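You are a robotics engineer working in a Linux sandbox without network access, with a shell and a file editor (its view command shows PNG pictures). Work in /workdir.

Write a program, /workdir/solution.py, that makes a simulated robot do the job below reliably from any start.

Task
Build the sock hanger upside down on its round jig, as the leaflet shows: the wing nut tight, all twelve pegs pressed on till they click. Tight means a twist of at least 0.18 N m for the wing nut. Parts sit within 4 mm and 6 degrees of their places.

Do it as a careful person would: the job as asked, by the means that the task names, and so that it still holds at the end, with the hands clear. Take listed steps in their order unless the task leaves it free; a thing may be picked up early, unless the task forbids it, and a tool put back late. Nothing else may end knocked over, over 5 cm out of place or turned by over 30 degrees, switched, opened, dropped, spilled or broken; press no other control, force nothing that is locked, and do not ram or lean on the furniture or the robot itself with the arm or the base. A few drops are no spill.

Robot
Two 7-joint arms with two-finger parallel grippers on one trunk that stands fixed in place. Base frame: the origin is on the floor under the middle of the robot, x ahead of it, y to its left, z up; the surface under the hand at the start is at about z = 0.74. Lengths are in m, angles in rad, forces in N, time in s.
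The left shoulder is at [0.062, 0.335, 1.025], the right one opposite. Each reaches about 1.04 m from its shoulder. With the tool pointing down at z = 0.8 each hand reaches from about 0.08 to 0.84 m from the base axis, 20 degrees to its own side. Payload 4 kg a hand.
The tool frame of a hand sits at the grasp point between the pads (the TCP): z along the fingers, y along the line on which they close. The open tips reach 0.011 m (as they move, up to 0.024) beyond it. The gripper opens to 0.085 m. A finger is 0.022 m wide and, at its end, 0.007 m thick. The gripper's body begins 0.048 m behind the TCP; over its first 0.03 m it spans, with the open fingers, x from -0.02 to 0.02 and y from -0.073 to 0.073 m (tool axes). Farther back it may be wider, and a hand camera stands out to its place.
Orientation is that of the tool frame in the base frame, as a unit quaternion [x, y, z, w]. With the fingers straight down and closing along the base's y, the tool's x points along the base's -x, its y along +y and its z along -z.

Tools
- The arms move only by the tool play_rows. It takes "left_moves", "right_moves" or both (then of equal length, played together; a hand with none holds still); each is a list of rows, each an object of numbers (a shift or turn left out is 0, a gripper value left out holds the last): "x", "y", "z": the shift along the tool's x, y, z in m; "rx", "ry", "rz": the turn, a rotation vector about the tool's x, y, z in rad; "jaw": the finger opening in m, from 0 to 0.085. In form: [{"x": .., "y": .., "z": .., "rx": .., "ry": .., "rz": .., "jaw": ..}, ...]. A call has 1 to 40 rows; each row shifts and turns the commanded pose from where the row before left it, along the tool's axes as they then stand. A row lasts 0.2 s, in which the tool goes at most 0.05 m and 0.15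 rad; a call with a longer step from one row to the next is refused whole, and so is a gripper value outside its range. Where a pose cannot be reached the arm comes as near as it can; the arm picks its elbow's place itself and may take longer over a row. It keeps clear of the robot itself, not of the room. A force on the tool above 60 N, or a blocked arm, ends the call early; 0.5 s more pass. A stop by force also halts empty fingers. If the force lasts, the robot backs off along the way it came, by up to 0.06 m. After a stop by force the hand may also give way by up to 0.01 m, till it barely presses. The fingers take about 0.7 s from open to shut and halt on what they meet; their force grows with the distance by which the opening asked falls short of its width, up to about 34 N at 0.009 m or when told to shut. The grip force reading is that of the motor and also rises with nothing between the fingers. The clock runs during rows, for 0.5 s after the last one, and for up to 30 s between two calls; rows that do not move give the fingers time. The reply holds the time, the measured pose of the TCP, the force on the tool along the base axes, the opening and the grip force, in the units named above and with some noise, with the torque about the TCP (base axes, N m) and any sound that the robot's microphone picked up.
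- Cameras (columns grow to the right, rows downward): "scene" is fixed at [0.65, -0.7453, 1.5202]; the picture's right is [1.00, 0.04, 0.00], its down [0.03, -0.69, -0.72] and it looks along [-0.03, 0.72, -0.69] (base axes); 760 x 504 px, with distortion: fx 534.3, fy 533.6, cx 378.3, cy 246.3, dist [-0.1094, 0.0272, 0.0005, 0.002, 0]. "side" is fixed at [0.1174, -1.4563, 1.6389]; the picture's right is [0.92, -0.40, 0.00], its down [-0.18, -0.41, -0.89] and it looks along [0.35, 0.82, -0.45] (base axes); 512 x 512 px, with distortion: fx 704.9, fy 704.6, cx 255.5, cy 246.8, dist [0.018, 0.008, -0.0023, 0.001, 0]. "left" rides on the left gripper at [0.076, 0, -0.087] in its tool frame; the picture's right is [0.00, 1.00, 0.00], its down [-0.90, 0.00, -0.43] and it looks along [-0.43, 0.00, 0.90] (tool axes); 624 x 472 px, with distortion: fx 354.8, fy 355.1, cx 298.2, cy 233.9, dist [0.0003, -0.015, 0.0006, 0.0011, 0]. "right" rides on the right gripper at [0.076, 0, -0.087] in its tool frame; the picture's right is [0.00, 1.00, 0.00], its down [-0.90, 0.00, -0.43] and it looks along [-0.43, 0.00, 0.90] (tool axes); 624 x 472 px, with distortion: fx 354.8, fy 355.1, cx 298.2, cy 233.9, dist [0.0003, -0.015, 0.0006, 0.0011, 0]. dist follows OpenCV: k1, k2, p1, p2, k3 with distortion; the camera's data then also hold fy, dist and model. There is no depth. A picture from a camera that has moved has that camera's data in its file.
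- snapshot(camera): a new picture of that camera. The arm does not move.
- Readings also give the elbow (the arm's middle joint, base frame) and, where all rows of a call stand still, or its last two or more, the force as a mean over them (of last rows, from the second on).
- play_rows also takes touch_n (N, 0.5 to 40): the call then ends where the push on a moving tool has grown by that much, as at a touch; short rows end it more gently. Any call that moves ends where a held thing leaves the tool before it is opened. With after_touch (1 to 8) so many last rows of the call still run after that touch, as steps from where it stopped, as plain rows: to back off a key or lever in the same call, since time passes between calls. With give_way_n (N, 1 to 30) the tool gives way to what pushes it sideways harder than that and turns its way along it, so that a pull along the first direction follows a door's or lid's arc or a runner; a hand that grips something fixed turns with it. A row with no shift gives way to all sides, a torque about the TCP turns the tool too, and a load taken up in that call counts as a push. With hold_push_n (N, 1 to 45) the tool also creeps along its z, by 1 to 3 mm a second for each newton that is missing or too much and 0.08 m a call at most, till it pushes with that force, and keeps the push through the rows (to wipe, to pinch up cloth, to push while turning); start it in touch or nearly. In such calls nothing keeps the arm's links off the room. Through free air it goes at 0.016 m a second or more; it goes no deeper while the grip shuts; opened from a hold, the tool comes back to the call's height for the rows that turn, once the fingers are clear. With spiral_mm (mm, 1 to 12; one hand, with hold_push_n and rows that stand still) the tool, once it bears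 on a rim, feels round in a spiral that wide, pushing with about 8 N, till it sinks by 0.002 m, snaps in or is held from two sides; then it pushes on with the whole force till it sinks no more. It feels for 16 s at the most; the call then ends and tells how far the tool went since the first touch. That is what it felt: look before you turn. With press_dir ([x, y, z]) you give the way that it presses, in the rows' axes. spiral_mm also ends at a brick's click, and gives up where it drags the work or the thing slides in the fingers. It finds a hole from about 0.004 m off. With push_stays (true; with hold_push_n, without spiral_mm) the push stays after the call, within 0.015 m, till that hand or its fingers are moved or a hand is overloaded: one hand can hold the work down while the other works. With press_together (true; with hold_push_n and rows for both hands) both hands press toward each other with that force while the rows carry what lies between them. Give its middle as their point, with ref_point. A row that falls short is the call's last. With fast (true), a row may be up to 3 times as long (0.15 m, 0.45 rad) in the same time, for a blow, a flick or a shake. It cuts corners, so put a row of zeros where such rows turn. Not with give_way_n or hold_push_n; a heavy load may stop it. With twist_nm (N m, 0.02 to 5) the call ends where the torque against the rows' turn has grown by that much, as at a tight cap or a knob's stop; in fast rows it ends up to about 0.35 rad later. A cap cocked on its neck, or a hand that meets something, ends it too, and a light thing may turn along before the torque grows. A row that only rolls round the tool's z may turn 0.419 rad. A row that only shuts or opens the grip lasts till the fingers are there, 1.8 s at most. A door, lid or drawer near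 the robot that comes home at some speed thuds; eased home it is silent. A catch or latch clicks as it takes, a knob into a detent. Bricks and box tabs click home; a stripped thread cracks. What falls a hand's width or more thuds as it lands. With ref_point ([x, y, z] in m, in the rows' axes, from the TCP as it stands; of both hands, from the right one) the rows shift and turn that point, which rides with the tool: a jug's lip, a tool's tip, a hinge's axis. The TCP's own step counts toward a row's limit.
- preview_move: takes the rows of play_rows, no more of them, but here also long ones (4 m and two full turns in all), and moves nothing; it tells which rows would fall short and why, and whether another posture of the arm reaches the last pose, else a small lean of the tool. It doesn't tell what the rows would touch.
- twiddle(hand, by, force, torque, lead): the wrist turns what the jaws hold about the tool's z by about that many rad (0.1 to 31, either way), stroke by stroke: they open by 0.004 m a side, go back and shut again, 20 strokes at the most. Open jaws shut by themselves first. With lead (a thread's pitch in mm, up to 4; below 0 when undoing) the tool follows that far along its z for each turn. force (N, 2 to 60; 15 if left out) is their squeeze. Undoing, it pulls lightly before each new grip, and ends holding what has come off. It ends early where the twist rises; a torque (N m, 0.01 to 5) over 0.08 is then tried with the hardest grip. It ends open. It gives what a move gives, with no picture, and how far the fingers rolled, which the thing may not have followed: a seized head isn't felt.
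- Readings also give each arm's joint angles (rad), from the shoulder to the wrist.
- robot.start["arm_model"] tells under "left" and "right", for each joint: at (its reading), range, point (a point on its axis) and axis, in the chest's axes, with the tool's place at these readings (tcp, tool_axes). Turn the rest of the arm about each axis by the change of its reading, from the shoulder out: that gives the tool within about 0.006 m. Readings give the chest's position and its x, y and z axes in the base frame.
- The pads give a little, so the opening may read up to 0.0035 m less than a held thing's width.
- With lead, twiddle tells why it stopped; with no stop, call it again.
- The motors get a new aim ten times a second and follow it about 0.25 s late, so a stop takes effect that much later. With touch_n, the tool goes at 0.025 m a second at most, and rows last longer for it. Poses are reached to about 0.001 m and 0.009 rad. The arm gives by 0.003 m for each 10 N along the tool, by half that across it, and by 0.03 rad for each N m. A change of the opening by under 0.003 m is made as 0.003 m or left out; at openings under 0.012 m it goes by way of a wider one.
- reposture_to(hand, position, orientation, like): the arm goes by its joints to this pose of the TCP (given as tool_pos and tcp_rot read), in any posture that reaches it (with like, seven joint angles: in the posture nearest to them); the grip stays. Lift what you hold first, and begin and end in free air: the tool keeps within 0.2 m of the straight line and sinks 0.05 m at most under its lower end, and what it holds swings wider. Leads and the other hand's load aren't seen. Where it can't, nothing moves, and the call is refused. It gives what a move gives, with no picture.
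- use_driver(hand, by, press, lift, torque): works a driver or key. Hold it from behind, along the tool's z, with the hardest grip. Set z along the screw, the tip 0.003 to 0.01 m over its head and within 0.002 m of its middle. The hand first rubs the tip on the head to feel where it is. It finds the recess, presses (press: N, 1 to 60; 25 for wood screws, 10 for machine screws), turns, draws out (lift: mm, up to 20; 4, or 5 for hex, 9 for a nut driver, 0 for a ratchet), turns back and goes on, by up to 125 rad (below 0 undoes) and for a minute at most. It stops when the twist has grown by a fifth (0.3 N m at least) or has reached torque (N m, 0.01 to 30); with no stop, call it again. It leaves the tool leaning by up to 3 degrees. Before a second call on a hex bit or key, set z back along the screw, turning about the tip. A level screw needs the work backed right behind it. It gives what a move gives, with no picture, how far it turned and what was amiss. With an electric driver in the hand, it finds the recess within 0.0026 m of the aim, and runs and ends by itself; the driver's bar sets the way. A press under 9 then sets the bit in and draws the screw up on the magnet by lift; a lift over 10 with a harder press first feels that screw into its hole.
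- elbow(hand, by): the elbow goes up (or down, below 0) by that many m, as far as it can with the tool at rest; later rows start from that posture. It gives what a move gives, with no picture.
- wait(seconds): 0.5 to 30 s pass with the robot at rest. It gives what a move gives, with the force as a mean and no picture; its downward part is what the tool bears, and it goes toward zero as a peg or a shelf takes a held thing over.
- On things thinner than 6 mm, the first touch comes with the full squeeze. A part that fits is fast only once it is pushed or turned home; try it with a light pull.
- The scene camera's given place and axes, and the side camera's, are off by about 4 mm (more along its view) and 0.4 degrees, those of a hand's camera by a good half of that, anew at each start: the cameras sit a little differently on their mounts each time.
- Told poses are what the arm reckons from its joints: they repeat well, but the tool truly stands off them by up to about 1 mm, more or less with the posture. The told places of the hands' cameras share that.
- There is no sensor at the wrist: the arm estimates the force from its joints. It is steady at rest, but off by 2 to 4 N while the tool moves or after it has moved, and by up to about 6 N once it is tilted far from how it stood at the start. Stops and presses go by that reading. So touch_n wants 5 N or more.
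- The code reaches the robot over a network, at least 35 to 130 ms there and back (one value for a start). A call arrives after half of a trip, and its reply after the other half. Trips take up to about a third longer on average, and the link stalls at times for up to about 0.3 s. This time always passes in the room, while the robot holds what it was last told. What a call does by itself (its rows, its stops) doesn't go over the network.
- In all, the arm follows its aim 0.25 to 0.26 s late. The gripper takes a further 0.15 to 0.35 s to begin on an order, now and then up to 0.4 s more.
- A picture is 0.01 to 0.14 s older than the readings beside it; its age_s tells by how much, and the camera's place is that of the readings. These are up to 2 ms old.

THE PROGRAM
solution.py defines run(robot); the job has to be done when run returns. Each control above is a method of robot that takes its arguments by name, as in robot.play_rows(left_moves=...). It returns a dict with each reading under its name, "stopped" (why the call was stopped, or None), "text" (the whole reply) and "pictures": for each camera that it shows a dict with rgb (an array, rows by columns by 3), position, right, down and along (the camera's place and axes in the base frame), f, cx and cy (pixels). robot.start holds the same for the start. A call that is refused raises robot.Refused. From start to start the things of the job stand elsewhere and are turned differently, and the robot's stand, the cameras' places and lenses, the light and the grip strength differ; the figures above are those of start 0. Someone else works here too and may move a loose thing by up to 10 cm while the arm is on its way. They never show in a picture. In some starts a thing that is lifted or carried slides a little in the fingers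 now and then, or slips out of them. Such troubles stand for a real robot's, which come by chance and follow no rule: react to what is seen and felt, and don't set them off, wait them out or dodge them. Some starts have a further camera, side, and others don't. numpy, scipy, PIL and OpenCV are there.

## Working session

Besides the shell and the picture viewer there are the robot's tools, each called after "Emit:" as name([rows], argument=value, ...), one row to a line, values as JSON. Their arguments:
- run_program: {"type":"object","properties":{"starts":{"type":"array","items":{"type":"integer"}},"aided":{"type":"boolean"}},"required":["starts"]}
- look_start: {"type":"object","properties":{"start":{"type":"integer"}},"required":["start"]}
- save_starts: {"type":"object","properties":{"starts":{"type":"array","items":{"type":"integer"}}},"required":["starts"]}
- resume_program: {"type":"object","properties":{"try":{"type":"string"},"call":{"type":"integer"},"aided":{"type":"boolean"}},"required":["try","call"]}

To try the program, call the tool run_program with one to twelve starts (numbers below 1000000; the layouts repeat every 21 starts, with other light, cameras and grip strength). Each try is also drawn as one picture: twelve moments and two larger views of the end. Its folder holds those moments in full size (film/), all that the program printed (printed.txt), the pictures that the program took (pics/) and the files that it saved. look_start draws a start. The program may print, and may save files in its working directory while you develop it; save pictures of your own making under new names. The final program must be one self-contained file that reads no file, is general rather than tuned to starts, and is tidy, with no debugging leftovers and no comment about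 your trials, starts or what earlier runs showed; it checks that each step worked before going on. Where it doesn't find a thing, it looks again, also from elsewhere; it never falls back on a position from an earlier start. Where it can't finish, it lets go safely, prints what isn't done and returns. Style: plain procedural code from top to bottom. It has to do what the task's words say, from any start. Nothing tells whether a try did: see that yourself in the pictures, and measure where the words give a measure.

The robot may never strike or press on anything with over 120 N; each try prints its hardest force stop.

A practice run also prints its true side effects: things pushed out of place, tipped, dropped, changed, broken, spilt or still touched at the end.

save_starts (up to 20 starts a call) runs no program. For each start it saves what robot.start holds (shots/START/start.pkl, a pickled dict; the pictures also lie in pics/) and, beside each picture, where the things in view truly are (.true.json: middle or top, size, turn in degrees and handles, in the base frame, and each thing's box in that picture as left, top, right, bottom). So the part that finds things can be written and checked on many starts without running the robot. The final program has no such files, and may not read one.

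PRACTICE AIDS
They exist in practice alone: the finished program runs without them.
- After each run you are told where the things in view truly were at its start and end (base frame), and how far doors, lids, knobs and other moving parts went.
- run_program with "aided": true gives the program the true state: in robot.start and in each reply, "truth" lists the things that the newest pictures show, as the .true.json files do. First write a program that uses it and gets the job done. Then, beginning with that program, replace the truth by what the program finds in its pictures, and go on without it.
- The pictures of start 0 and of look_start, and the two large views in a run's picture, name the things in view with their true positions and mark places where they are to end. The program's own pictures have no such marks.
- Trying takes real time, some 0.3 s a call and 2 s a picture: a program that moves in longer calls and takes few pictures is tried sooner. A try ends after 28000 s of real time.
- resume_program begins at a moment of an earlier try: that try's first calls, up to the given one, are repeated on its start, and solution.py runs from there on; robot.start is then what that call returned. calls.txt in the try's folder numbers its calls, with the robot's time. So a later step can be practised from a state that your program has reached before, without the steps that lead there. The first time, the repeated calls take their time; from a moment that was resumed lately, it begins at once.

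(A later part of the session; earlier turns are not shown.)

Emit:
run_program(starts=[20,63,64,65,66,67,68,69,70,71,72,73])

```text
start 20: the program ran to its end; ended at 1301 s after 673 calls; force stops 0; side effects: none; picture: runs/033_start20/film.png
truly, at the start (base frame, m): hanger arm middle [0.541, 0.209, 0.75], turned 86.0 degrees; hanger arm middle [0.585, 0.233, 0.75], turned 83.0 degrees; hanger arm middle [0.636, 0.255, 0.75], turned 96.0 degrees; hanger arm middle [0.685, 0.232, 0.75], turned 83.0 degrees; hanger arm middle [0.74, 0.234, 0.75], turned 86.0 degrees; hanger arm middle [0.777, 0.285, 0.75], turned 89.0 degrees; hub cover middle [0.832, -0.254, 0.744], turned -86.0 degrees; hanger peg middle [0.555, -0.218, 0.784], turned -90.0 degrees; hanger peg middle [0.555, -0.266, 0.784], turned -90.0 degrees; hanger peg middle [0.555, -0.314, 0.784], turned -90.0 degrees; hanger peg middle [0.555, -0.362, 0.784], turned -90.0 degrees; hanger peg middle [0.61, -0.218, 0.784], turned -90.0 degrees; hanger peg middle [0.61, -0.266, 0.784], turned -90.0 degrees; hanger peg middle [0.61, -0.314, 0.784], turned -90.0 degrees; hanger peg middle [0.61, -0.362, 0.784], turned -90.0 degrees; hanger peg middle [0.665, -0.218, 0.784], turned -90.0 degrees
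truly, at the end (base frame, m): hanger arm middle [0.753, -0.045, 0.833], turned -33.0 degrees; hanger arm middle [0.616, 0.044, 0.833], turned 147.0 degrees; hanger arm middle [0.758, 0.038, 0.833], turned 27.0 degrees; hanger arm middle [0.689, 0.082, 0.833], turned 87.0 degrees; hanger arm middle [0.611, -0.037, 0.833], turned -153.0 degrees; hanger arm middle [0.68, -0.081, 0.833], turned -93.0 degrees; hub cover middle [0.684, 0.001, 0.838], turned -33.0 degrees; hanger peg middle [0.755, -0.046, 0.868], turned 147.0 degrees; hanger peg middle [0.61, -0.038, 0.868], turned -153.0 degrees; hanger peg middle [0.799, -0.074, 0.868], turned 147.0 degrees; hanger peg middle [0.563, -0.061, 0.868], turned -154.0 degrees; hanger peg middle [0.689, 0.084, 0.868], turned -92.0 degrees; hanger peg middle [0.68, -0.083, 0.868], turned 87.0 degrees; hanger peg middle [0.692, 0.136, 0.868], turned -93.0 degrees; hanger peg middle [0.677, -0.135, 0.868], turned 86.0 degrees; hanger peg middle [0.759, 0.039, 0.868], turned 27.0 degrees

start 63: the program ran to its end; ended at 1324 s after 698 calls; force stops 0; side effects: none; picture: runs/033_start63/film.png
truly, at the start (base frame, m): hanger arm middle [0.512, 0.276, 0.75], turned 88.0 degrees; hanger arm middle [0.566, 0.163, 0.75], turned 110.0 degrees; hanger arm middle [0.628, 0.294, 0.75], turned 83.0 degrees; hanger arm middle [0.686, 0.257, 0.75], turned 86.0 degrees; hanger arm middle [0.844, 0.207, 0.75], turned 98.0 degrees; hanger arm middle [0.788, 0.227, 0.75], turned 87.0 degrees; hub cover middle [0.765, -0.194, 0.744], turned -100.0 degrees; hanger peg middle [0.555, -0.218, 0.784], turned -90.0 degrees; hanger peg middle [0.555, -0.266, 0.784], turned -90.0 degrees; hanger peg middle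 [0.555, -0.314, 0.784], turned -90.0 degrees; hanger peg middle [0.555, -0.362, 0.784], turned -90.0 degrees; hanger peg middle [0.61, -0.218, 0.784], turned -90.0 degrees; hanger peg middle [0.61, -0.266, 0.784], turned -90.0 degrees; hanger peg middle [0.61, -0.314, 0.784], turned -90.0 degrees; hanger peg middle [0.61, -0.362, 0.784], turned -90.0 degrees; hanger peg middle [0.665, -0.218, 0.784], turned -90.0 degrees
truly, at the end (base frame, m): hanger arm middle [0.681, -0.079, 0.833], turned -93.0 degrees; hanger arm middle [0.689, 0.084, 0.833], turned 87.0 degrees; hanger arm middle [0.758, 0.04, 0.833], turned 27.0 degrees; hanger arm middle [0.754, -0.042, 0.833], turned -33.0 degrees; hanger arm middle [0.616, 0.046, 0.833], turned 147.0 degrees; hanger arm middle [0.612, -0.036, 0.833], turned -152.0 degrees; hub cover middle [0.684, 0.002, 0.838], turned -18.0 degrees; hanger peg middle [0.755, -0.043, 0.868], turned 147.0 degrees; hanger peg middle [0.61, -0.037, 0.868], turned -153.0 degrees; hanger peg middle [0.799, -0.072, 0.868], turned -33.0 degrees; hanger peg middle [0.564, -0.061, 0.868], turned 28.0 degrees; hanger peg middle [0.689, 0.086, 0.868], turned -92.0 degrees; hanger peg middle [0.68, -0.082, 0.868], turned -93.0 degrees; hanger peg middle [0.692, 0.138, 0.868], turned -93.0 degrees; hanger peg middle [0.677, -0.134, 0.868], turned 87.0 degrees; hanger peg middle [0.76, 0.04, 0.868], turned -153.0 degrees

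start 64: the program ran to its end; ended at 1403 s after 729 calls; force stops 0; side effects: none; picture: runs/033_start64/film.png
truly, at the start (base frame, m): hanger arm middle [0.53, 0.276, 0.75], turned 83.0 degrees; hanger arm middle [0.593, 0.237, 0.75], turned 93.0 degrees; hanger arm middle [0.631, 0.308, 0.75], turned 84.0 degrees; hanger arm middle [0.688, 0.231, 0.75], turned 87.0 degrees; hanger arm middle [0.723, 0.25, 0.75], turned 89.0 degrees; hanger arm middle [0.778, 0.25, 0.75], turned 89.0 degrees; hub cover middle [0.758, -0.192, 0.744], turned -67.0 degrees; hanger peg middle [0.555, -0.218, 0.784], turned -90.0 degrees; hanger peg middle [0.555, -0.266, 0.784], turned -90.0 degrees; hanger peg middle [0.555, -0.314, 0.784], turned -90.0 degrees; hanger peg middle [0.555, -0.362, 0.784], turned -90.0 degrees; hanger peg middle [0.61, -0.218, 0.784], turned -90.0 degrees; hanger peg middle [0.61, -0.266, 0.784], turned -90.0 degrees; hanger peg middle [0.61, -0.314, 0.784], turned -90.0 degrees; hanger peg middle [0.61, -0.362, 0.784], turned -90.0 degrees; hanger peg middle [0.665, -0.218, 0.784], turned -90.0 degrees
truly, at the end (base frame, m): hanger arm middle [0.754, 0.044, 0.833], turned 34.0 degrees; hanger arm middle [0.616, 0.044, 0.833], turned 147.0 degrees; hanger arm middle [0.754, -0.044, 0.833], turned -32.0 degrees; hanger arm middle [0.688, 0.082, 0.833], turned 88.0 degrees; hanger arm middle [0.612, -0.038, 0.833], turned -152.0 degrees; hanger arm middle [0.682, -0.082, 0.833], turned -92.0 degrees; hub cover middle [0.684, 0.0, 0.838], turned 23.0 degrees; hanger peg middle [0.688, 0.084, 0.868], turned -92.0 degrees; hanger peg middle [0.682, -0.084, 0.868], turned -92.0 degrees; hanger peg middle [0.799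, -0.073, 0.868], turned -32.0 degrees; hanger peg middle [0.679, -0.135, 0.868], turned 87.0 degrees; hanger peg middle [0.755, 0.045, 0.868], turned -146.0 degrees; hanger peg middle [0.614, 0.045, 0.868], turned -33.0 degrees; hanger peg middle [0.798, 0.075, 0.868], turned -146.0 degrees; hanger peg middle [0.57, 0.073, 0.868], turned -32.0 degrees; hanger peg middle [0.564, -0.063, 0.869], turned -152.0 degrees

start 65: the program ran to its end; ended at 1326 s after 698 calls; force stops 0; side effects: none; picture: runs/033_start65/film.png
truly, at the start (base frame, m): hanger arm middle [0.518, 0.229, 0.75], turned 86.0 degrees; hanger arm middle [0.573, 0.322, 0.75], turned 78.0 degrees; hanger arm middle [0.628, 0.229, 0.75], turned 94.0 degrees; hanger arm middle [0.68, 0.275, 0.75], turned 96.0 degrees; hanger arm middle [0.812, 0.186, 0.75], turned 87.0 degrees; hanger arm middle [0.754, 0.213, 0.75], turned 88.0 degrees; hub cover middle [0.838, -0.168, 0.744], turned -75.0 degrees; hanger peg middle [0.555, -0.218, 0.784], turned -90.0 degrees; hanger peg middle [0.555, -0.266, 0.784], turned -90.0 degrees; hanger peg middle [0.555, -0.314, 0.784], turned -90.0 degrees; hanger peg middle [0.555, -0.362, 0.784], turned -90.0 degrees; hanger peg middle [0.61, -0.218, 0.784], turned -90.0 degrees; hanger peg middle [0.61, -0.266, 0.784], turned -90.0 degrees; hanger peg middle [0.61, -0.314, 0.784], turned -90.0 degrees; hanger peg middle [0.61, -0.362, 0.784], turned -90.0 degrees; hanger peg middle [0.665, -0.218, 0.784], turned -90.0 degrees
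truly, at the end (base frame, m): hanger arm middle [0.756, -0.041, 0.833], turned -30.0 degrees; hanger arm middle [0.757, 0.04, 0.833], turned 29.0 degrees; hanger arm middle [0.687, 0.082, 0.833], turned 89.0 degrees; hanger arm middle [0.613, -0.038, 0.833], turned -152.0 degrees; hanger arm middle [0.684, -0.081, 0.833], turned -91.0 degrees; hanger arm middle [0.614, 0.042, 0.833], turned 149.0 degrees; hub cover middle [0.685, 0.0, 0.838], turned -99.0 degrees; hanger peg middle [0.757, -0.042, 0.868], turned -30.0 degrees; hanger peg middle [0.611, -0.039, 0.868], turned -152.0 degrees; hanger peg middle [0.687, 0.137, 0.868], turned -90.0 degrees; hanger peg middle [0.566, -0.064, 0.868], turned 29.0 degrees; hanger peg middle [0.687, 0.084, 0.868], turned -90.0 degrees; hanger peg middle [0.684, -0.083, 0.868], turned -91.0 degrees; hanger peg middle [0.802, -0.068, 0.868], turned 149.0 degrees; hanger peg middle [0.568, 0.07, 0.869], turned -31.0 degrees; hanger peg middle [0.759, 0.041, 0.868], turned 28.0 degrees

start 66: the program ran to its end; ended at 1722 s after 814 calls; force stops 0; side effects: none; picture: runs/033_start66/film.png
truly, at the start (base frame, m): hanger arm middle [0.515, 0.312, 0.75], turned 90.0 degrees; hanger arm middle [0.568, 0.305, 0.75], turned 83.0 degrees; hanger arm middle [0.616, 0.309, 0.75], turned 89.0 degrees; hanger arm middle [0.67, 0.318, 0.75], turned 83.0 degrees; hanger arm middle [0.831, 0.271, 0.75], turned 105.0 degrees; hanger arm middle [0.745, 0.285, 0.75], turned 70.0 degrees; hub cover middle [0.737, -0.178, 0.744], turned -65.0 degrees; hanger peg middle [0.555, -0.218, 0.784], turned -90.0 degrees; hanger peg middle [0.555, -0.266, 0.784], turned -90.0 degrees; hanger peg middle [0.555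, -0.314, 0.784], turned -90.0 degrees; hanger peg middle [0.555, -0.362, 0.784], turned -90.0 degrees; hanger peg middle [0.61, -0.218, 0.784], turned -90.0 degrees; hanger peg middle [0.61, -0.266, 0.784], turned -90.0 degrees; hanger peg middle [0.61, -0.314, 0.784], turned -90.0 degrees; hanger peg middle [0.61, -0.362, 0.784], turned -90.0 degrees; hanger peg middle [0.665, -0.218, 0.784], turned -90.0 degrees
truly, at the end (base frame, m): hanger arm middle [0.689, 0.081, 0.833], turned 87.0 degrees; hanger arm middle [0.682, -0.082, 0.833], turned -92.0 degrees; hanger arm middle [0.755, -0.043, 0.833], turned -31.0 degrees; hanger arm middle [0.758, 0.037, 0.833], turned 28.0 degrees; hanger arm middle [0.617, 0.045, 0.833], turned 146.0 degrees; hanger arm middle [0.612, -0.037, 0.833], turned -154.0 degrees; hub cover middle [0.684, -0.001, 0.838], turned -127.0 degrees; hanger peg middle [0.756, -0.044, 0.868], turned 151.0 degrees; hanger peg middle [0.61, -0.038, 0.869], turned -153.0 degrees; hanger peg middle [0.801, -0.071, 0.868], turned -30.0 degrees; hanger peg middle [0.564, -0.061, 0.868], turned 27.0 degrees; hanger peg middle [0.689, 0.083, 0.868], turned -93.0 degrees; hanger peg middle [0.682, -0.084, 0.868], turned 88.0 degrees; hanger peg middle [0.692, 0.135, 0.868], turned 87.0 degrees; hanger peg middle [0.681, -0.136, 0.868], turned -92.0 degrees; hanger peg middle [0.759, 0.038, 0.868], turned -153.0 degrees

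start 67: the program ran to its end; ended at 1214 s after 655 calls; force stops 0; side effects: none; picture: runs/033_start67/film.png
truly, at the start (base frame, m): hanger arm middle [0.539, 0.296, 0.75], turned 90.0 degrees; hanger arm middle [0.589, 0.294, 0.75], turned 85.0 degrees; hanger arm middle [0.636, 0.302, 0.75], turned 85.0 degrees; hanger arm middle [0.687, 0.317, 0.75], turned 89.0 degrees; hanger arm middle [0.73, 0.326, 0.75], turned 85.0 degrees; hanger arm middle [0.811, 0.302, 0.75], turned 72.0 degrees; hub cover middle [0.82, -0.169, 0.744], turned -90.0 degrees; hanger peg middle [0.555, -0.218, 0.784], turned -90.0 degrees; hanger peg middle [0.555, -0.266, 0.784], turned -90.0 degrees; hanger peg middle [0.555, -0.314, 0.784], turned -90.0 degrees; hanger peg middle [0.555, -0.362, 0.784], turned -90.0 degrees; hanger peg middle [0.61, -0.218, 0.784], turned -90.0 degrees; hanger peg middle [0.61, -0.266, 0.784], turned -90.0 degrees; hanger peg middle [0.61, -0.314, 0.784], turned -90.0 degrees; hanger peg middle [0.61, -0.362, 0.784], turned -90.0 degrees; hanger peg middle [0.665, -0.218, 0.784], turned -90.0 degrees
truly, at the end (base frame, m): hanger arm middle [0.689, 0.081, 0.833], turned 87.0 degrees; hanger arm middle [0.758, 0.036, 0.833], turned 27.0 degrees; hanger arm middle [0.753, -0.046, 0.833], turned -33.0 degrees; hanger arm middle [0.681, -0.083, 0.833], turned -92.0 degrees; hanger arm middle [0.612, -0.038, 0.833], turned -153.0 degrees; hanger arm middle [0.616, 0.044, 0.833], turned 147.0 degrees; hub cover middle [0.685, -0.001, 0.838], turned -126.0 degrees; hanger peg middle [0.755, -0.047, 0.868], turned -33.0 degrees; hanger peg middle [0.61, -0.039, 0.868], turned -153.0 degrees; hanger peg middle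 [0.799, -0.076, 0.868], turned -34.0 degrees; hanger peg middle [0.563, -0.063, 0.868], turned 27.0 degrees; hanger peg middle [0.689, 0.082, 0.868], turned -93.0 degrees; hanger peg middle [0.681, -0.085, 0.868], turned 87.0 degrees; hanger peg middle [0.691, 0.134, 0.868], turned -92.0 degrees; hanger peg middle [0.679, -0.137, 0.868], turned 87.0 degrees; hanger peg middle [0.76, 0.037, 0.868], turned -153.0 degrees

start 68: the program ran to its end; ended at 1235 s after 660 calls; force stops 0; side effects: none; picture: runs/033_start68/film.png
truly, at the start (base frame, m): hanger arm middle [0.526, 0.302, 0.75], turned 80.0 degrees; hanger arm middle [0.59, 0.331, 0.75], turned 93.0 degrees; hanger arm middle [0.637, 0.245, 0.75], turned 86.0 degrees; hanger arm middle [0.684, 0.295, 0.75], turned 93.0 degrees; hanger arm middle [0.743, 0.271, 0.75], turned 89.0 degrees; hanger arm middle [0.841, 0.308, 0.75], turned 90.0 degrees; hub cover middle [0.763, -0.203, 0.744], turned -103.0 degrees; hanger peg middle [0.555, -0.218, 0.784], turned -90.0 degrees; hanger peg middle [0.555, -0.266, 0.784], turned -90.0 degrees; hanger peg middle [0.555, -0.314, 0.784], turned -90.0 degrees; hanger peg middle [0.555, -0.362, 0.784], turned -90.0 degrees; hanger peg middle [0.61, -0.218, 0.784], turned -90.0 degrees; hanger peg middle [0.61, -0.266, 0.784], turned -90.0 degrees; hanger peg middle [0.61, -0.314, 0.784], turned -90.0 degrees; hanger peg middle [0.61, -0.362, 0.784], turned -90.0 degrees; hanger peg middle [0.665, -0.218, 0.784], turned -90.0 degrees
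truly, at the end (base frame, m): hanger arm middle [0.757, 0.041, 0.833], turned 29.0 degrees; hanger arm middle [0.684, -0.081, 0.833], turned -91.0 degrees; hanger arm middle [0.687, 0.083, 0.833], turned 89.0 degrees; hanger arm middle [0.756, -0.042, 0.833], turned -32.0 degrees; hanger arm middle [0.614, -0.039, 0.833], turned -151.0 degrees; hanger arm middle [0.616, 0.043, 0.833], turned 149.0 degrees; hub cover middle [0.685, 0.0, 0.838], turned -30.0 degrees; hanger peg middle [0.757, -0.043, 0.868], turned 147.0 degrees; hanger peg middle [0.613, -0.04, 0.868], turned -151.0 degrees; hanger peg middle [0.801, -0.071, 0.868], turned -33.0 degrees; hanger peg middle [0.567, -0.066, 0.868], turned 29.0 degrees; hanger peg middle [0.687, 0.084, 0.868], turned 90.0 degrees; hanger peg middle [0.684, -0.083, 0.868], turned -91.0 degrees; hanger peg middle [0.689, 0.137, 0.868], turned -90.0 degrees; hanger peg middle [0.683, -0.135, 0.868], turned 88.0 degrees; hanger peg middle [0.759, 0.042, 0.868], turned 29.0 degrees

start 69: the program ran to its end; ended at 1093 s after 578 calls; force stops 0; side effects: none; picture: runs/033_start69/film.png
truly, at the start (base frame, m): hanger arm middle [0.54, 0.313, 0.75], turned 89.0 degrees; hanger arm middle [0.584, 0.286, 0.75], turned 91.0 degrees; hanger arm middle [0.627, 0.301, 0.75], turned 86.0 degrees; hanger arm middle [0.684, 0.302, 0.75], turned 94.0 degrees; hanger arm middle [0.825, 0.249, 0.75], turned 97.0 degrees; hanger arm middle [0.744, 0.207, 0.75], turned 91.0 degrees; hub cover middle [0.782, -0.238, 0.744], turned -96.0 degrees; hanger peg middle [0.555, -0.218, 0.784], turned -90.0 degrees; hanger peg middle [0.555, -0.266, 0.784], turned -90.0 degrees; hanger peg middle [0.555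, -0.314, 0.784], turned -90.0 degrees; hanger peg middle [0.555, -0.362, 0.784], turned -90.0 degrees; hanger peg middle [0.61, -0.218, 0.784], turned -90.0 degrees; hanger peg middle [0.61, -0.266, 0.784], turned -90.0 degrees; hanger peg middle [0.61, -0.314, 0.784], turned -90.0 degrees; hanger peg middle [0.61, -0.362, 0.784], turned -90.0 degrees; hanger peg middle [0.665, -0.218, 0.784], turned -90.0 degrees
truly, at the end (base frame, m): hanger arm middle [0.68, -0.084, 0.833], turned -94.0 degrees; hanger arm middle [0.753, -0.046, 0.833], turned -33.0 degrees; hanger arm middle [0.757, 0.036, 0.833], turned 27.0 degrees; hanger arm middle [0.612, -0.04, 0.833], turned -152.0 degrees; hanger arm middle [0.615, 0.042, 0.833], turned 147.0 degrees; hanger arm middle [0.688, 0.08, 0.833], turned 87.0 degrees; hub cover middle [0.684, -0.002, 0.838], turned -48.0 degrees; hanger peg middle [0.755, -0.047, 0.868], turned 147.0 degrees; hanger peg middle [0.61, -0.041, 0.869], turned -152.0 degrees; hanger peg middle [0.798, -0.076, 0.868], turned 146.0 degrees; hanger peg middle [0.564, -0.066, 0.868], turned -151.0 degrees; hanger peg middle [0.688, 0.082, 0.868], turned -92.0 degrees; hanger peg middle [0.68, -0.086, 0.868], turned -94.0 degrees; hanger peg middle [0.691, 0.134, 0.868], turned -93.0 degrees; hanger peg middle [0.676, -0.138, 0.868], turned -94.0 degrees; hanger peg middle [0.759, 0.037, 0.868], turned 28.0 degrees

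start 70: the program ran to its end; ended at 1338 s after 698 calls; force stops 0; side effects: none; picture: runs/033_start70/film.png
truly, at the start (base frame, m): hanger arm middle [0.518, 0.2, 0.75], turned 96.0 degrees; hanger arm middle [0.587, 0.227, 0.75], turned 90.0 degrees; hanger arm middle [0.633, 0.304, 0.75], turned 98.0 degrees; hanger arm middle [0.69, 0.199, 0.75], turned 87.0 degrees; hanger arm middle [0.732, 0.205, 0.75], turned 93.0 degrees; hanger arm middle [0.843, 0.28, 0.75], turned 96.0 degrees; hub cover middle [0.75, -0.22, 0.744], turned -110.0 degrees; hanger peg middle [0.555, -0.218, 0.784], turned -90.0 degrees; hanger peg middle [0.555, -0.266, 0.784], turned -90.0 degrees; hanger peg middle [0.555, -0.314, 0.784], turned -90.0 degrees; hanger peg middle [0.555, -0.362, 0.784], turned -90.0 degrees; hanger peg middle [0.61, -0.218, 0.784], turned -90.0 degrees; hanger peg middle [0.61, -0.266, 0.784], turned -90.0 degrees; hanger peg middle [0.61, -0.314, 0.784], turned -90.0 degrees; hanger peg middle [0.61, -0.362, 0.784], turned -90.0 degrees; hanger peg middle [0.665, -0.218, 0.784], turned -90.0 degrees
truly, at the end (base frame, m): hanger arm middle [0.757, 0.039, 0.833], turned 28.0 degrees; hanger arm middle [0.616, 0.046, 0.833], turned 147.0 degrees; hanger arm middle [0.754, -0.042, 0.833], turned -32.0 degrees; hanger arm middle [0.689, 0.082, 0.833], turned 87.0 degrees; hanger arm middle [0.612, -0.036, 0.833], turned -153.0 degrees; hanger arm middle [0.68, -0.081, 0.833], turned -93.0 degrees; hub cover middle [0.685, 0.001, 0.838], turned -29.0 degrees; hanger peg middle [0.756, -0.043, 0.868], turned -32.0 degrees; hanger peg middle [0.61, -0.037, 0.868], turned -153.0 degrees; hanger peg middle [0.8,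 -0.071, 0.868], turned -32.0 degrees; hanger peg middle [0.564, -0.061, 0.868], turned 27.0 degrees; hanger peg middle [0.689, 0.084, 0.868], turned -93.0 degrees; hanger peg middle [0.68, -0.083, 0.868], turned 88.0 degrees; hanger peg middle [0.692, 0.136, 0.868], turned 88.0 degrees; hanger peg middle [0.677, -0.135, 0.868], turned -94.0 degrees; hanger peg middle [0.759, 0.04, 0.868], turned 28.0 degrees

start 71: the program ran to its end; ended at 1168 s after 646 calls; force stops 0; side effects: none; picture: runs/033_start71/film.png
truly, at the start (base frame, m): hanger arm middle [0.535, 0.233, 0.75], turned 93.0 degrees; hanger arm middle [0.581, 0.279, 0.75], turned 89.0 degrees; hanger arm middle [0.638, 0.25, 0.75], turned 90.0 degrees; hanger arm middle [0.684, 0.248, 0.75], turned 99.0 degrees; hanger arm middle [0.856, 0.159, 0.75], turned 109.0 degrees; hanger arm middle [0.758, 0.259, 0.75], turned 89.0 degrees; hub cover middle [0.819, -0.248, 0.744], turned -72.0 degrees; hanger peg middle [0.555, -0.218, 0.784], turned -90.0 degrees; hanger peg middle [0.555, -0.266, 0.784], turned -90.0 degrees; hanger peg middle [0.555, -0.314, 0.784], turned -90.0 degrees; hanger peg middle [0.555, -0.362, 0.784], turned -90.0 degrees; hanger peg middle [0.61, -0.218, 0.784], turned -90.0 degrees; hanger peg middle [0.61, -0.266, 0.784], turned -90.0 degrees; hanger peg middle [0.61, -0.314, 0.784], turned -90.0 degrees; hanger peg middle [0.61, -0.362, 0.784], turned -90.0 degrees; hanger peg middle [0.665, -0.218, 0.784], turned -90.0 degrees
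truly, at the end (base frame, m): hanger arm middle [0.753, -0.046, 0.833], turned -33.0 degrees; hanger arm middle [0.758, 0.036, 0.833], turned 27.0 degrees; hanger arm middle [0.612, -0.039, 0.833], turned -153.0 degrees; hanger arm middle [0.689, 0.08, 0.833], turned 87.0 degrees; hanger arm middle [0.68, -0.083, 0.833], turned -93.0 degrees; hanger arm middle [0.616, 0.043, 0.833], turned 147.0 degrees; hub cover middle [0.685, -0.001, 0.838], turned -18.0 degrees; hanger peg middle [0.755, -0.047, 0.868], turned 147.0 degrees; hanger peg middle [0.61, -0.039, 0.868], turned -153.0 degrees; hanger peg middle [0.799, -0.075, 0.868], turned -34.0 degrees; hanger peg middle [0.564, -0.063, 0.868], turned 27.0 degrees; hanger peg middle [0.689, 0.082, 0.868], turned -92.0 degrees; hanger peg middle [0.68, -0.085, 0.868], turned 88.0 degrees; hanger peg middle [0.692, 0.134, 0.868], turned -92.0 degrees; hanger peg middle [0.677, -0.137, 0.868], turned 87.0 degrees; hanger peg middle [0.76, 0.036, 0.868], turned 27.0 degrees

start 72: the program ran to its end; ended at 1287 s after 638 calls; force stops 0; side effects: none; picture: runs/033_start72/film.png
truly, at the start (base frame, m): hanger arm middle [0.523, 0.225, 0.75], turned 82.0 degrees; hanger arm middle [0.581, 0.253, 0.75], turned 100.0 degrees; hanger arm middle [0.63, 0.256, 0.75], turned 84.0 degrees; hanger arm middle [0.685, 0.303, 0.75], turned 95.0 degrees; hanger arm middle [0.833, 0.213, 0.75], turned 88.0 degrees; hanger arm middle [0.914, 0.22, 0.75], turned 109.0 degrees; hub cover middle [0.746, -0.211, 0.744], turned -94.0 degrees; hanger peg middle [0.555, -0.218, 0.784], turned -90.0 degrees; hanger peg middle [0.555, -0.266, 0.784], turned -90.0 degrees; hanger peg middle [0.555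, -0.314, 0.784], turned -90.0 degrees; hanger peg middle [0.555, -0.362, 0.784], turned -90.0 degrees; hanger peg middle [0.61, -0.218, 0.784], turned -90.0 degrees; hanger peg middle [0.61, -0.266, 0.784], turned -90.0 degrees; hanger peg middle [0.61, -0.314, 0.784], turned -90.0 degrees; hanger peg middle [0.61, -0.362, 0.784], turned -90.0 degrees; hanger peg middle [0.665, -0.218, 0.784], turned -90.0 degrees
truly, at the end (base frame, m): hanger arm middle [0.757, 0.04, 0.833], turned 28.0 degrees; hanger arm middle [0.686, 0.084, 0.833], turned 89.0 degrees; hanger arm middle [0.754, -0.041, 0.833], turned -32.0 degrees; hanger arm middle [0.682, -0.079, 0.833], turned -93.0 degrees; hanger arm middle [0.612, -0.036, 0.833], turned -152.0 degrees; hanger arm middle [0.615, 0.046, 0.833], turned 148.0 degrees; hub cover middle [0.684, 0.002, 0.838], turned -41.0 degrees; hanger peg middle [0.756, -0.042, 0.868], turned 148.0 degrees; hanger peg middle [0.61, -0.037, 0.868], turned -152.0 degrees; hanger peg middle [0.687, 0.138, 0.868], turned 90.0 degrees; hanger peg middle [0.564, -0.061, 0.868], turned -152.0 degrees; hanger peg middle [0.687, 0.086, 0.869], turned -91.0 degrees; hanger peg middle [0.681, -0.081, 0.868], turned 88.0 degrees; hanger peg middle [0.8, -0.07, 0.868], turned 148.0 degrees; hanger peg middle [0.569, 0.074, 0.868], turned -32.0 degrees; hanger peg middle [0.759, 0.041, 0.868], turned -152.0 degrees

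start 73: the program ran to its end; ended at 1739 s after 847 calls; force stops 0; side effects: none; picture: runs/033_start73/film.png
truly, at the start (base frame, m): hanger arm middle [0.512, 0.281, 0.75], turned 97.0 degrees; hanger arm middle [0.584, 0.262, 0.75], turned 81.0 degrees; hanger arm middle [0.637, 0.308, 0.75], turned 94.0 degrees; hanger arm middle [0.685, 0.314, 0.75], turned 87.0 degrees; hanger arm middle [0.811, 0.203, 0.75], turned 88.0 degrees; hanger arm middle [0.752, 0.328, 0.75], turned 92.0 degrees; hub cover middle [0.846, -0.107, 0.744], turned -73.0 degrees; hanger peg middle [0.555, -0.218, 0.784], turned -90.0 degrees; hanger peg middle [0.555, -0.266, 0.784], turned -90.0 degrees; hanger peg middle [0.555, -0.314, 0.784], turned -90.0 degrees; hanger peg middle [0.555, -0.362, 0.784], turned -90.0 degrees; hanger peg middle [0.61, -0.218, 0.784], turned -90.0 degrees; hanger peg middle [0.61, -0.266, 0.784], turned -90.0 degrees; hanger peg middle [0.61, -0.314, 0.784], turned -90.0 degrees; hanger peg middle [0.61, -0.362, 0.784], turned -90.0 degrees; hanger peg middle [0.665, -0.218, 0.784], turned -90.0 degrees
truly, at the end (base frame, m): hanger arm middle [0.69, 0.081, 0.833], turned 87.0 degrees; hanger arm middle [0.754, -0.045, 0.833], turned -33.0 degrees; hanger arm middle [0.758, 0.037, 0.833], turned 27.0 degrees; hanger arm middle [0.68, -0.082, 0.833], turned -94.0 degrees; hanger arm middle [0.617, 0.045, 0.833], turned 147.0 degrees; hanger arm middle [0.612, -0.037, 0.833], turned -153.0 degrees; hub cover middle [0.685, -0.001, 0.838], turned -78.0 degrees; hanger peg middle [0.755, -0.046, 0.868], turned 147.0 degrees; hanger peg middle [0.61, -0.038, 0.868], turned -153.0 degrees; hanger peg middle [0.677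, -0.136, 0.868], turned -94.0 degrees; hanger peg middle [0.571, 0.074, 0.868], turned 147.0 degrees; hanger peg middle [0.69, 0.083, 0.868], turned -93.0 degrees; hanger peg middle [0.68, -0.084, 0.868], turned 86.0 degrees; hanger peg middle [0.806, 0.061, 0.868], turned -153.0 degrees; hanger peg middle [0.799, -0.075, 0.868], turned -34.0 degrees; hanger peg middle [0.76, 0.038, 0.868], turned 26.0 degrees
```

```bash
cd /workdir && cp solution.py tmp/solution_033.py && cp -r src tmp/src_033 && for d in runs/033_*; do echo -n "$d: "; cat $d/printed.txt | head -3; echo; done; ls runs/033_start64 runs/033_start64/film; ls runs/033_start64/pics | wc -l; ls runs/033_start64/pics | head -8; cat mv.py; cat off.py
```

```text
runs/033_start20: 
runs/033_start63: 
runs/033_start64: 
runs/033_start65: 
runs/033_start66: 
runs/033_start67: 
runs/033_start68: 
runs/033_start69: 
runs/033_start70: 
runs/033_start71: 
runs/033_start72: 
runs/033_start73: 
runs/033_start64:
calls.txt
film
film.png
pics
printed.txt
solution.py

runs/033_start64/film:
00_0s.png
01_43s.png
02_89s.png
03_126s.png
04_187s.png
05_302s.png
06_473s.png
07_655s.png
08_859s.png
09_1024s.png
10_1196s.png
11_1403s.png
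334
000_left.json
000_left.png
000_right.json
000_right.png
000_scene.json
000_scene.png
000_side.json
000_side.png
# mv.py size run:fit|run:vN ... multi-run overlays
exec(open('/workdir/off.py').read())
size=int(sys.argv[1]); ims=[]; C={}
for a in sys.argv[2:]:
    r,a=a.split(':'); T=C.get(r) or C.setdefault(r,trace(r+'/../'+r if 0 else r) if 0 else unp(f'/workdir/runs/{r}/trace.pkl'))
    if a[0]=='v': im=overlay(tview(T,int(a[1:])),[],size=size,whole=True)
    else:
        F=[T['fits'][int(i)] for i in a.split('+')]
        im=overlay(tview(T,F[0]['views'][0]),[(f['part'],f['out'],f['others']) for f in F],size=size,pad=35)
    im=np.ascontiguousarray(im); cv2.putText(im,r[-2:]+':'+a,(4,14),0,0.5,(255,255,255),1); ims.append(im)
sheet(ims,min(len(ims),max(1,1900//size)),'/workdir/tmp/a.png')
import sys,glob,pickle,time,json
import numpy as np
np.set_printoptions(precision=2,suppress=True,linewidth=170)
for f in sorted(glob.glob('/workdir/src/[a-y]_*.py')): exec(compile(open(f).read(),f,'exec'))
from tools_view import shots,sheet,load
def overlay(view,items,s=2,pad=20,size=None,whole=False):
    L=[visible_edges(view,p,pose,[(view['fingers'],view['tool'],False)]*(p is not PADS)+list(o))['where'] for p,pose,o in items]
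    raw=view['raw']; P=np.concatenate(L+[np.zeros((0,2))])
    if whole or not len(P): x0,y0,x1,y1=0,0,raw.shape[1],raw.shape[0]
    else: x0,y0=np.maximum(P.min(0)-pad,0).astype(int); x1,y1=np.minimum(P.max(0)+pad,raw.shape[1::-1]).astype(int)
    if size: s=size/max(x1-x0,y1-y0)
    im=cv2.resize(raw[y0:y1,x0:x1],None,fx=s,fy=s,interpolation=cv2.INTER_CUBIC)
    for pts,col in zip(L,[(0,255,0),(255,0,255),(0,255,255),(255,255,0)]*20):
        for p in pts: cv2.circle(im,tuple(np.round(((p-[x0,y0]+0.5)*s-0.5)*16).astype(int)),13,col,-1,cv2.LINE_AA,4)
    return im
def mkv(c,err=np.eye(4)):
    v=make_view(c,{'mount error':err,'opening':c['w']}); v['raw']=c['rgb']; return v
def p6(T): return np.r_[T[:3,3]/MM,Rotation.from_matrix(T[:3,:3]).as_euler('ZYX')/DEG]
_CONST={k:v for k,v in list(globals().items()) if isinstance(v,dict) and k.isupper()}
_CONST.update({k+'.body':v['body'] for k,v in list(_CONST.items()) if 'body' in v})
def unp(f):
    class U(pickle.Unpickler):
        def persistent_load(self,k): return None if k=='robot' else _CONST.get(k)
    return U(open(f,'rb')).load()
def trace(run): return unp(glob.glob(f'/workdir/runs/{run}*/trace.pkl')[0])
def tview(T,i):
    c,err,w,_=T['views'][i]; v=make_view(c,{'mount error':err,'opening':w}); v['raw']=c['rgb']; return v
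```

View /workdir/runs/033_start64/film.png

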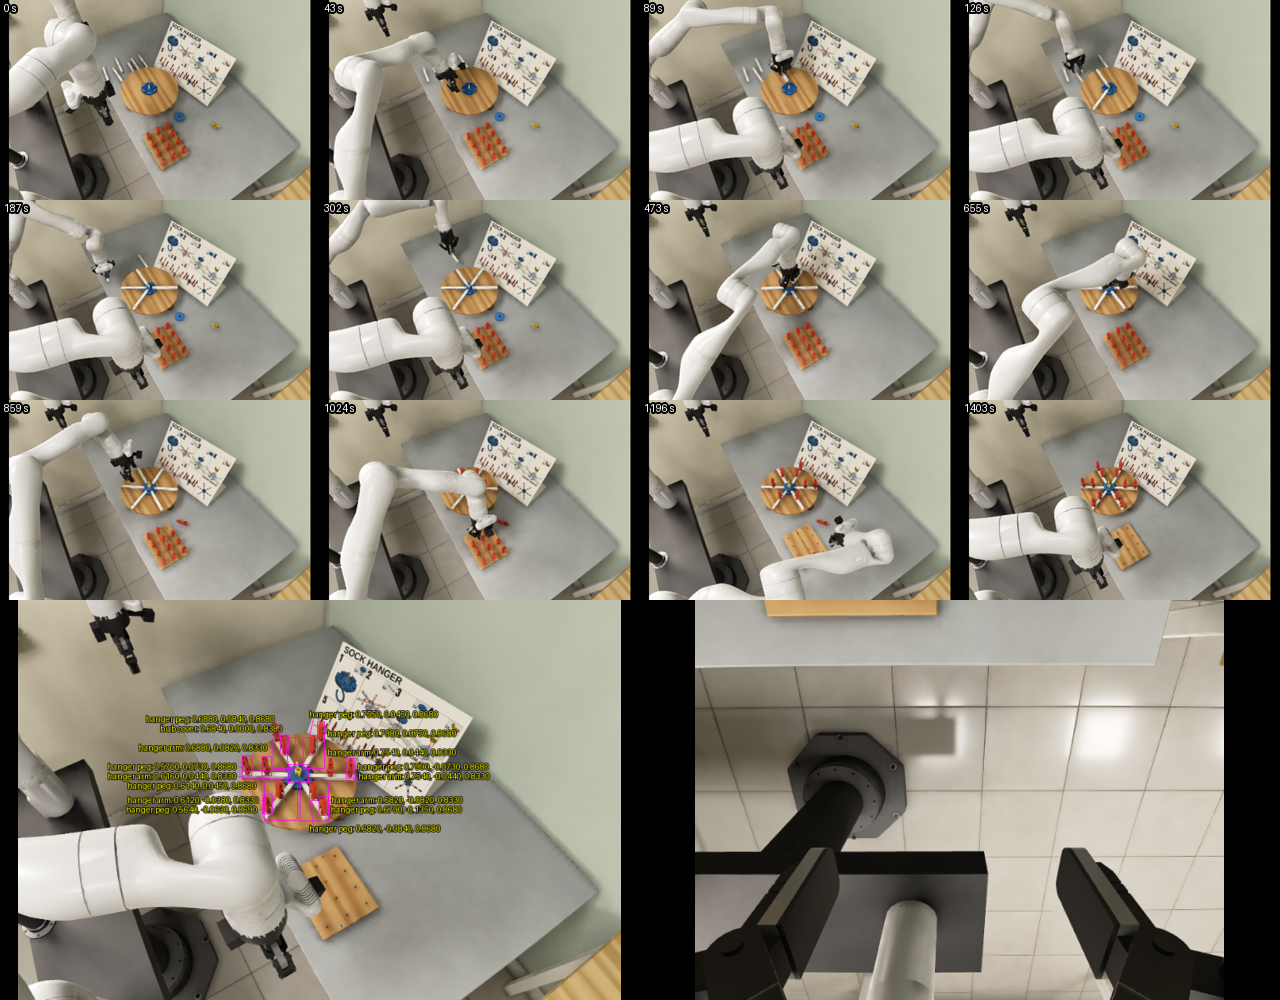

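```bash
cd /workdir && cat tools_view.py | head -40; ls runs/033_start64/pics | grep png | tr '\n' ' '; cat runs/033_start64/pics/010_*.json | head -c 900; echo; grep snapshot runs/033_start64/calls.txt | awk '{printf "%s@%s ", $1,$2}'
```

```text
import pickle, numpy as np, cv2
def load(s): return pickle.load(open(f'/workdir/shots/{s}/start.pkl','rb'))
def sheet(ims, cols, name, scale=1):
    h=max(i.shape[0] for i in ims); w=max(i.shape[1] for i in ims)
    rows=(len(ims)+cols-1)//cols
    S=np.zeros((rows*h,cols*w,3),np.uint8)
    for k,i in enumerate(ims):
        S[(k//cols)*h:(k//cols)*h+i.shape[0],(k%cols)*w:(k%cols)*w+i.shape[1]]=i
    if scale!=1: S=cv2.resize(S,None,fx=scale,fy=scale,interpolation=cv2.INTER_AREA if scale<1 else cv2.INTER_CUBIC)
    cv2.imwrite(name,S[...,::-1])
import glob
def shots(run): return [pickle.load(open(f,'rb')) for f in sorted(glob.glob(f'/workdir/runs/{run}/shot*.pkl'))]
def proj(c,P):
    P=np.asarray(P,float); R=np.array([c['right'],c['down'],c['along']]); Q=(P-c['position'])@R.T
    x=Q[...,0]/Q[...,2]; y=Q[...,1]/Q[...,2]; k1,k2,p1,p2,k3=c['dist']; r2=x*x+y*y
    g=1+k1*r2+k2*r2*r2+k3*r2**3
    return np.stack([c['f']*(x*g+2*p1*x*y+p2*(r2+2*x*x))+c['cx'],c['fy']*(y*g+p1*(r2+2*y*y)+2*p2*x*y)+c['cy']],-1)
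def ray(c,uv):
    K=np.array([[c['f'],0,c['cx']],[0,c['fy'],c['cy']],[0,0,1]])
    n=cv2.undistortPoints(np.asarray(uv,float).reshape(-1,1,2),K,np.asarray(c['dist'],float)).reshape(-1,2)
    d=np.c_[n,np.ones(len(n))]@np.array([c['right'],c['down'],c['along']])
    return d/np.linalg.norm(d,axis=1,keepdims=True)
def tri(cs,uvs):
    A=np.zeros((3,3));b=np.zeros(3)
    for c,uv in zip(cs,uvs):
        d=ray(c,uv)[0];M=np.eye(3)-np.outer(d,d);A+=M;b+=M@c['position']
    return np.linalg.solve(A,b)
def onz(c,uv,z):
    d=ray(c,uv); return c['position']+d*((z-c['position'][2])/d[:,2])[:,None]
def ortho(c,cen,half,z,res=0.0002):
    g=np.arange(-half,half,res)
    X,Y=np.meshgrid(g,g,indexing='ij')
    uv=proj(c,np.stack([cen[0]-X,cen[1]-Y,np.full_like(X,z)],-1)).astype(np.float32)
    return cv2.remap(c['rgb'],uv[...,0],uv[...,1],cv2.INTER_CUBIC)
def crop(c,x0,y0,x1,y1,s):
    return cv2.resize(c['rgb'][y0:y1,x0:x1],None,fx=s,fy=s,interpolation=cv2.INTER_CUBIC)
000_left.png 000_right.png 000_scene.png 000_side.png 003_left.png 005_left.png 008_left.png 010_left.png 013_left.png 016_left.png 018_left.png 023_right.png 025_right.png 028_right.png 030_right.png 033_right.png 035_right.png 040_left.png 050_left.png 052_left.png 054_left.png 057_left.png 060_left.png 063_left.png 073_left.png 075_left.png 078_left.png 081_left.png 084_left.png 093_left.png 096_left.png 098_left.png 100_left.png 103_left.png 106_left.png 115_left.png 117_left.png 119_left.png 123_left.png 125_left.png 135_left.png 137_left.png 139_left.png 142_left.png 145_left.png 155_left.png 157_left.png 159_left.png 162_left.png 175_left.png 184_left.png 186_left.png 188_left.png 190_left.png 193_left.png 197_right.png 206_right.png 208_right.png 210_right.png 212_right.png 215_right.png 217_right.png 231_right.png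 239_right.png 241_right.png 243_right.png 245_right.png 250_right.png 256_right.png 263_right.png 269_right.png 276_right.png 282_right.png 289_right.png 295_right.png 302_right.png 308_right.png 315_right.png 323_right.png 326_right.png 349_right.png 351_right.png 354_right.png 361_right.png 372_right.png 374_right.png 377_right.png 404_right.png 406_right.png 434_right.png 436_right.png 442_right.png 444_right.png 450_right.png 453_right.png 459_right.png 461_right.png 463_right.png 473_right.png 476_right.png 478_right.png 480_right.png 482_right.png 484_right.png 486_right.png 488_right.png 491_right.png 499_right.png 501_right.png 509_right.png 511_right.png 519_right.png 521_right.png 523_right.png 534_right.png 536_right.png 544_right.png 546_right.png 555_right.png 557_right.png 566_right.png 568_right.png 570_right.png 578_right.png 580_right.png 588_right.png 590_right.png 599_right.png 601_right.png 609_right.png 611_right.png 618_right.png 620_right.png 628_right.png 630_right.png 632_right.png 634_right.png 645_right.png 647_right.png 655_right.png 657_right.png 664_right.png 666_right.png 675_right.png 677_right.png 679_right.png 681_right.png 690_right.png 692_right.png 700_right.png 702_right.png 710_right.png 712_right.png 721_right.png 723_right.png 725_right.png 734_right.png 736_right.png 748_right.png 750_right.png 752_right.png 755_right.png 767_right.png 775_right.png 777_right.png 779_right.png 785_right.png {"position": [0.5928, 0.2797, 1.0795], "right": [-0.0913, -0.9958, -0.0016], "down": [-0.9818, 0.0897, 0.1674], "along": [-0.1665, 0.0169, -0.9859], "f": 354.8, "cx": 298.2, "cy": 233.9, "fy": 355.1, "dist": [0.0003, -0.015, 0.0006, 0.0011, 0], "model": "radial", "age_s": 0.032}
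2@5.8 4@9.3 6@14.6 8@18.1 10@20.2 12@26.8 14@29.0 17@43.1 19@47.9 21@52.0 23@54.1 25@61.6 27@63.9 30@77.6 38@89.1 40@91.0 42@92.5 44@94.2 47@96.5 49@99.3 57@114.5 59@116.4 61@118.3 64@121.0 66@126.0 74@139.1 76@140.8 78@142.4 80@144.2 83@147.4 85@151.4 93@170.4 95@172.2 97@174.0 100@176.7 102@185.5 110@198.6 112@200.6 114@202.7 117@205.5 119@214.8 128@227.5 130@229.9 132@232.6 134@266.6 146@287.9 154@305.7 156@307.7 158@309.5 160@311.8 163@314.7 166@323.7 174@338.4 176@340.3 178@342.1 180@344.6 183@347.4 185@355.7 197@379.2 205@392.1 207@394.2 209@396.0 211@397.9 215@402.0 221@415.8 227@428.3 233@442.1 239@454.3 245@468.1 251@480.5 257@494.5 263@506.8 269@519.2 275@531.3 283@548.4 285@554.2 307@601.9 309@607.8 312@613.6 318@627.1 329@644.8 331@649.0 333@654.9 359@709.5 361@715.4 387@771.7 389@777.5 395@790.6 397@796.4 403@810.1 405@815.9 411@829.2 413@835.0 415@843.9 425@858.8 427@864.6 429@867.8 431@870.3 433@872.8 435@894.4 437@896.8 439@899.5 441@923.2 449@937.2 451@939.1 459@949.1 461@953.4 469@966.4 471@968.3 473@970.0 483@983.1 485@987.1 493@1002.7 495@1004.6 504@1016.2 506@1020.2 514@1033.9 516@1036.0 518@1037.9 526@1048.1 528@1054.1 536@1066.2 538@1068.3 546@1078.6 548@1082.0 556@1095.7 558@1098.2 565@1107.2 567@1111.8 575@1126.4 577@1128.8 579@1130.5 581@1132.2 591@1145.1 593@1151.8 601@1165.8 603@1167.7 610@1176.5 612@1180.9 620@1199.9 622@1202.2 624@1204.0 626@1205.7 635@1217.3 637@1225.2 645@1239.7 647@1242.3 655@1252.6 657@1257.2 665@1273.7 667@1276.0 669@1278.0 678@1290.0 680@1298.5 692@1319.9 694@1322.3 696@1324.9 698@1351.3 710@1374.2 718@1387.7 720@1389.9 722@1392.0 728@1399.4 
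```

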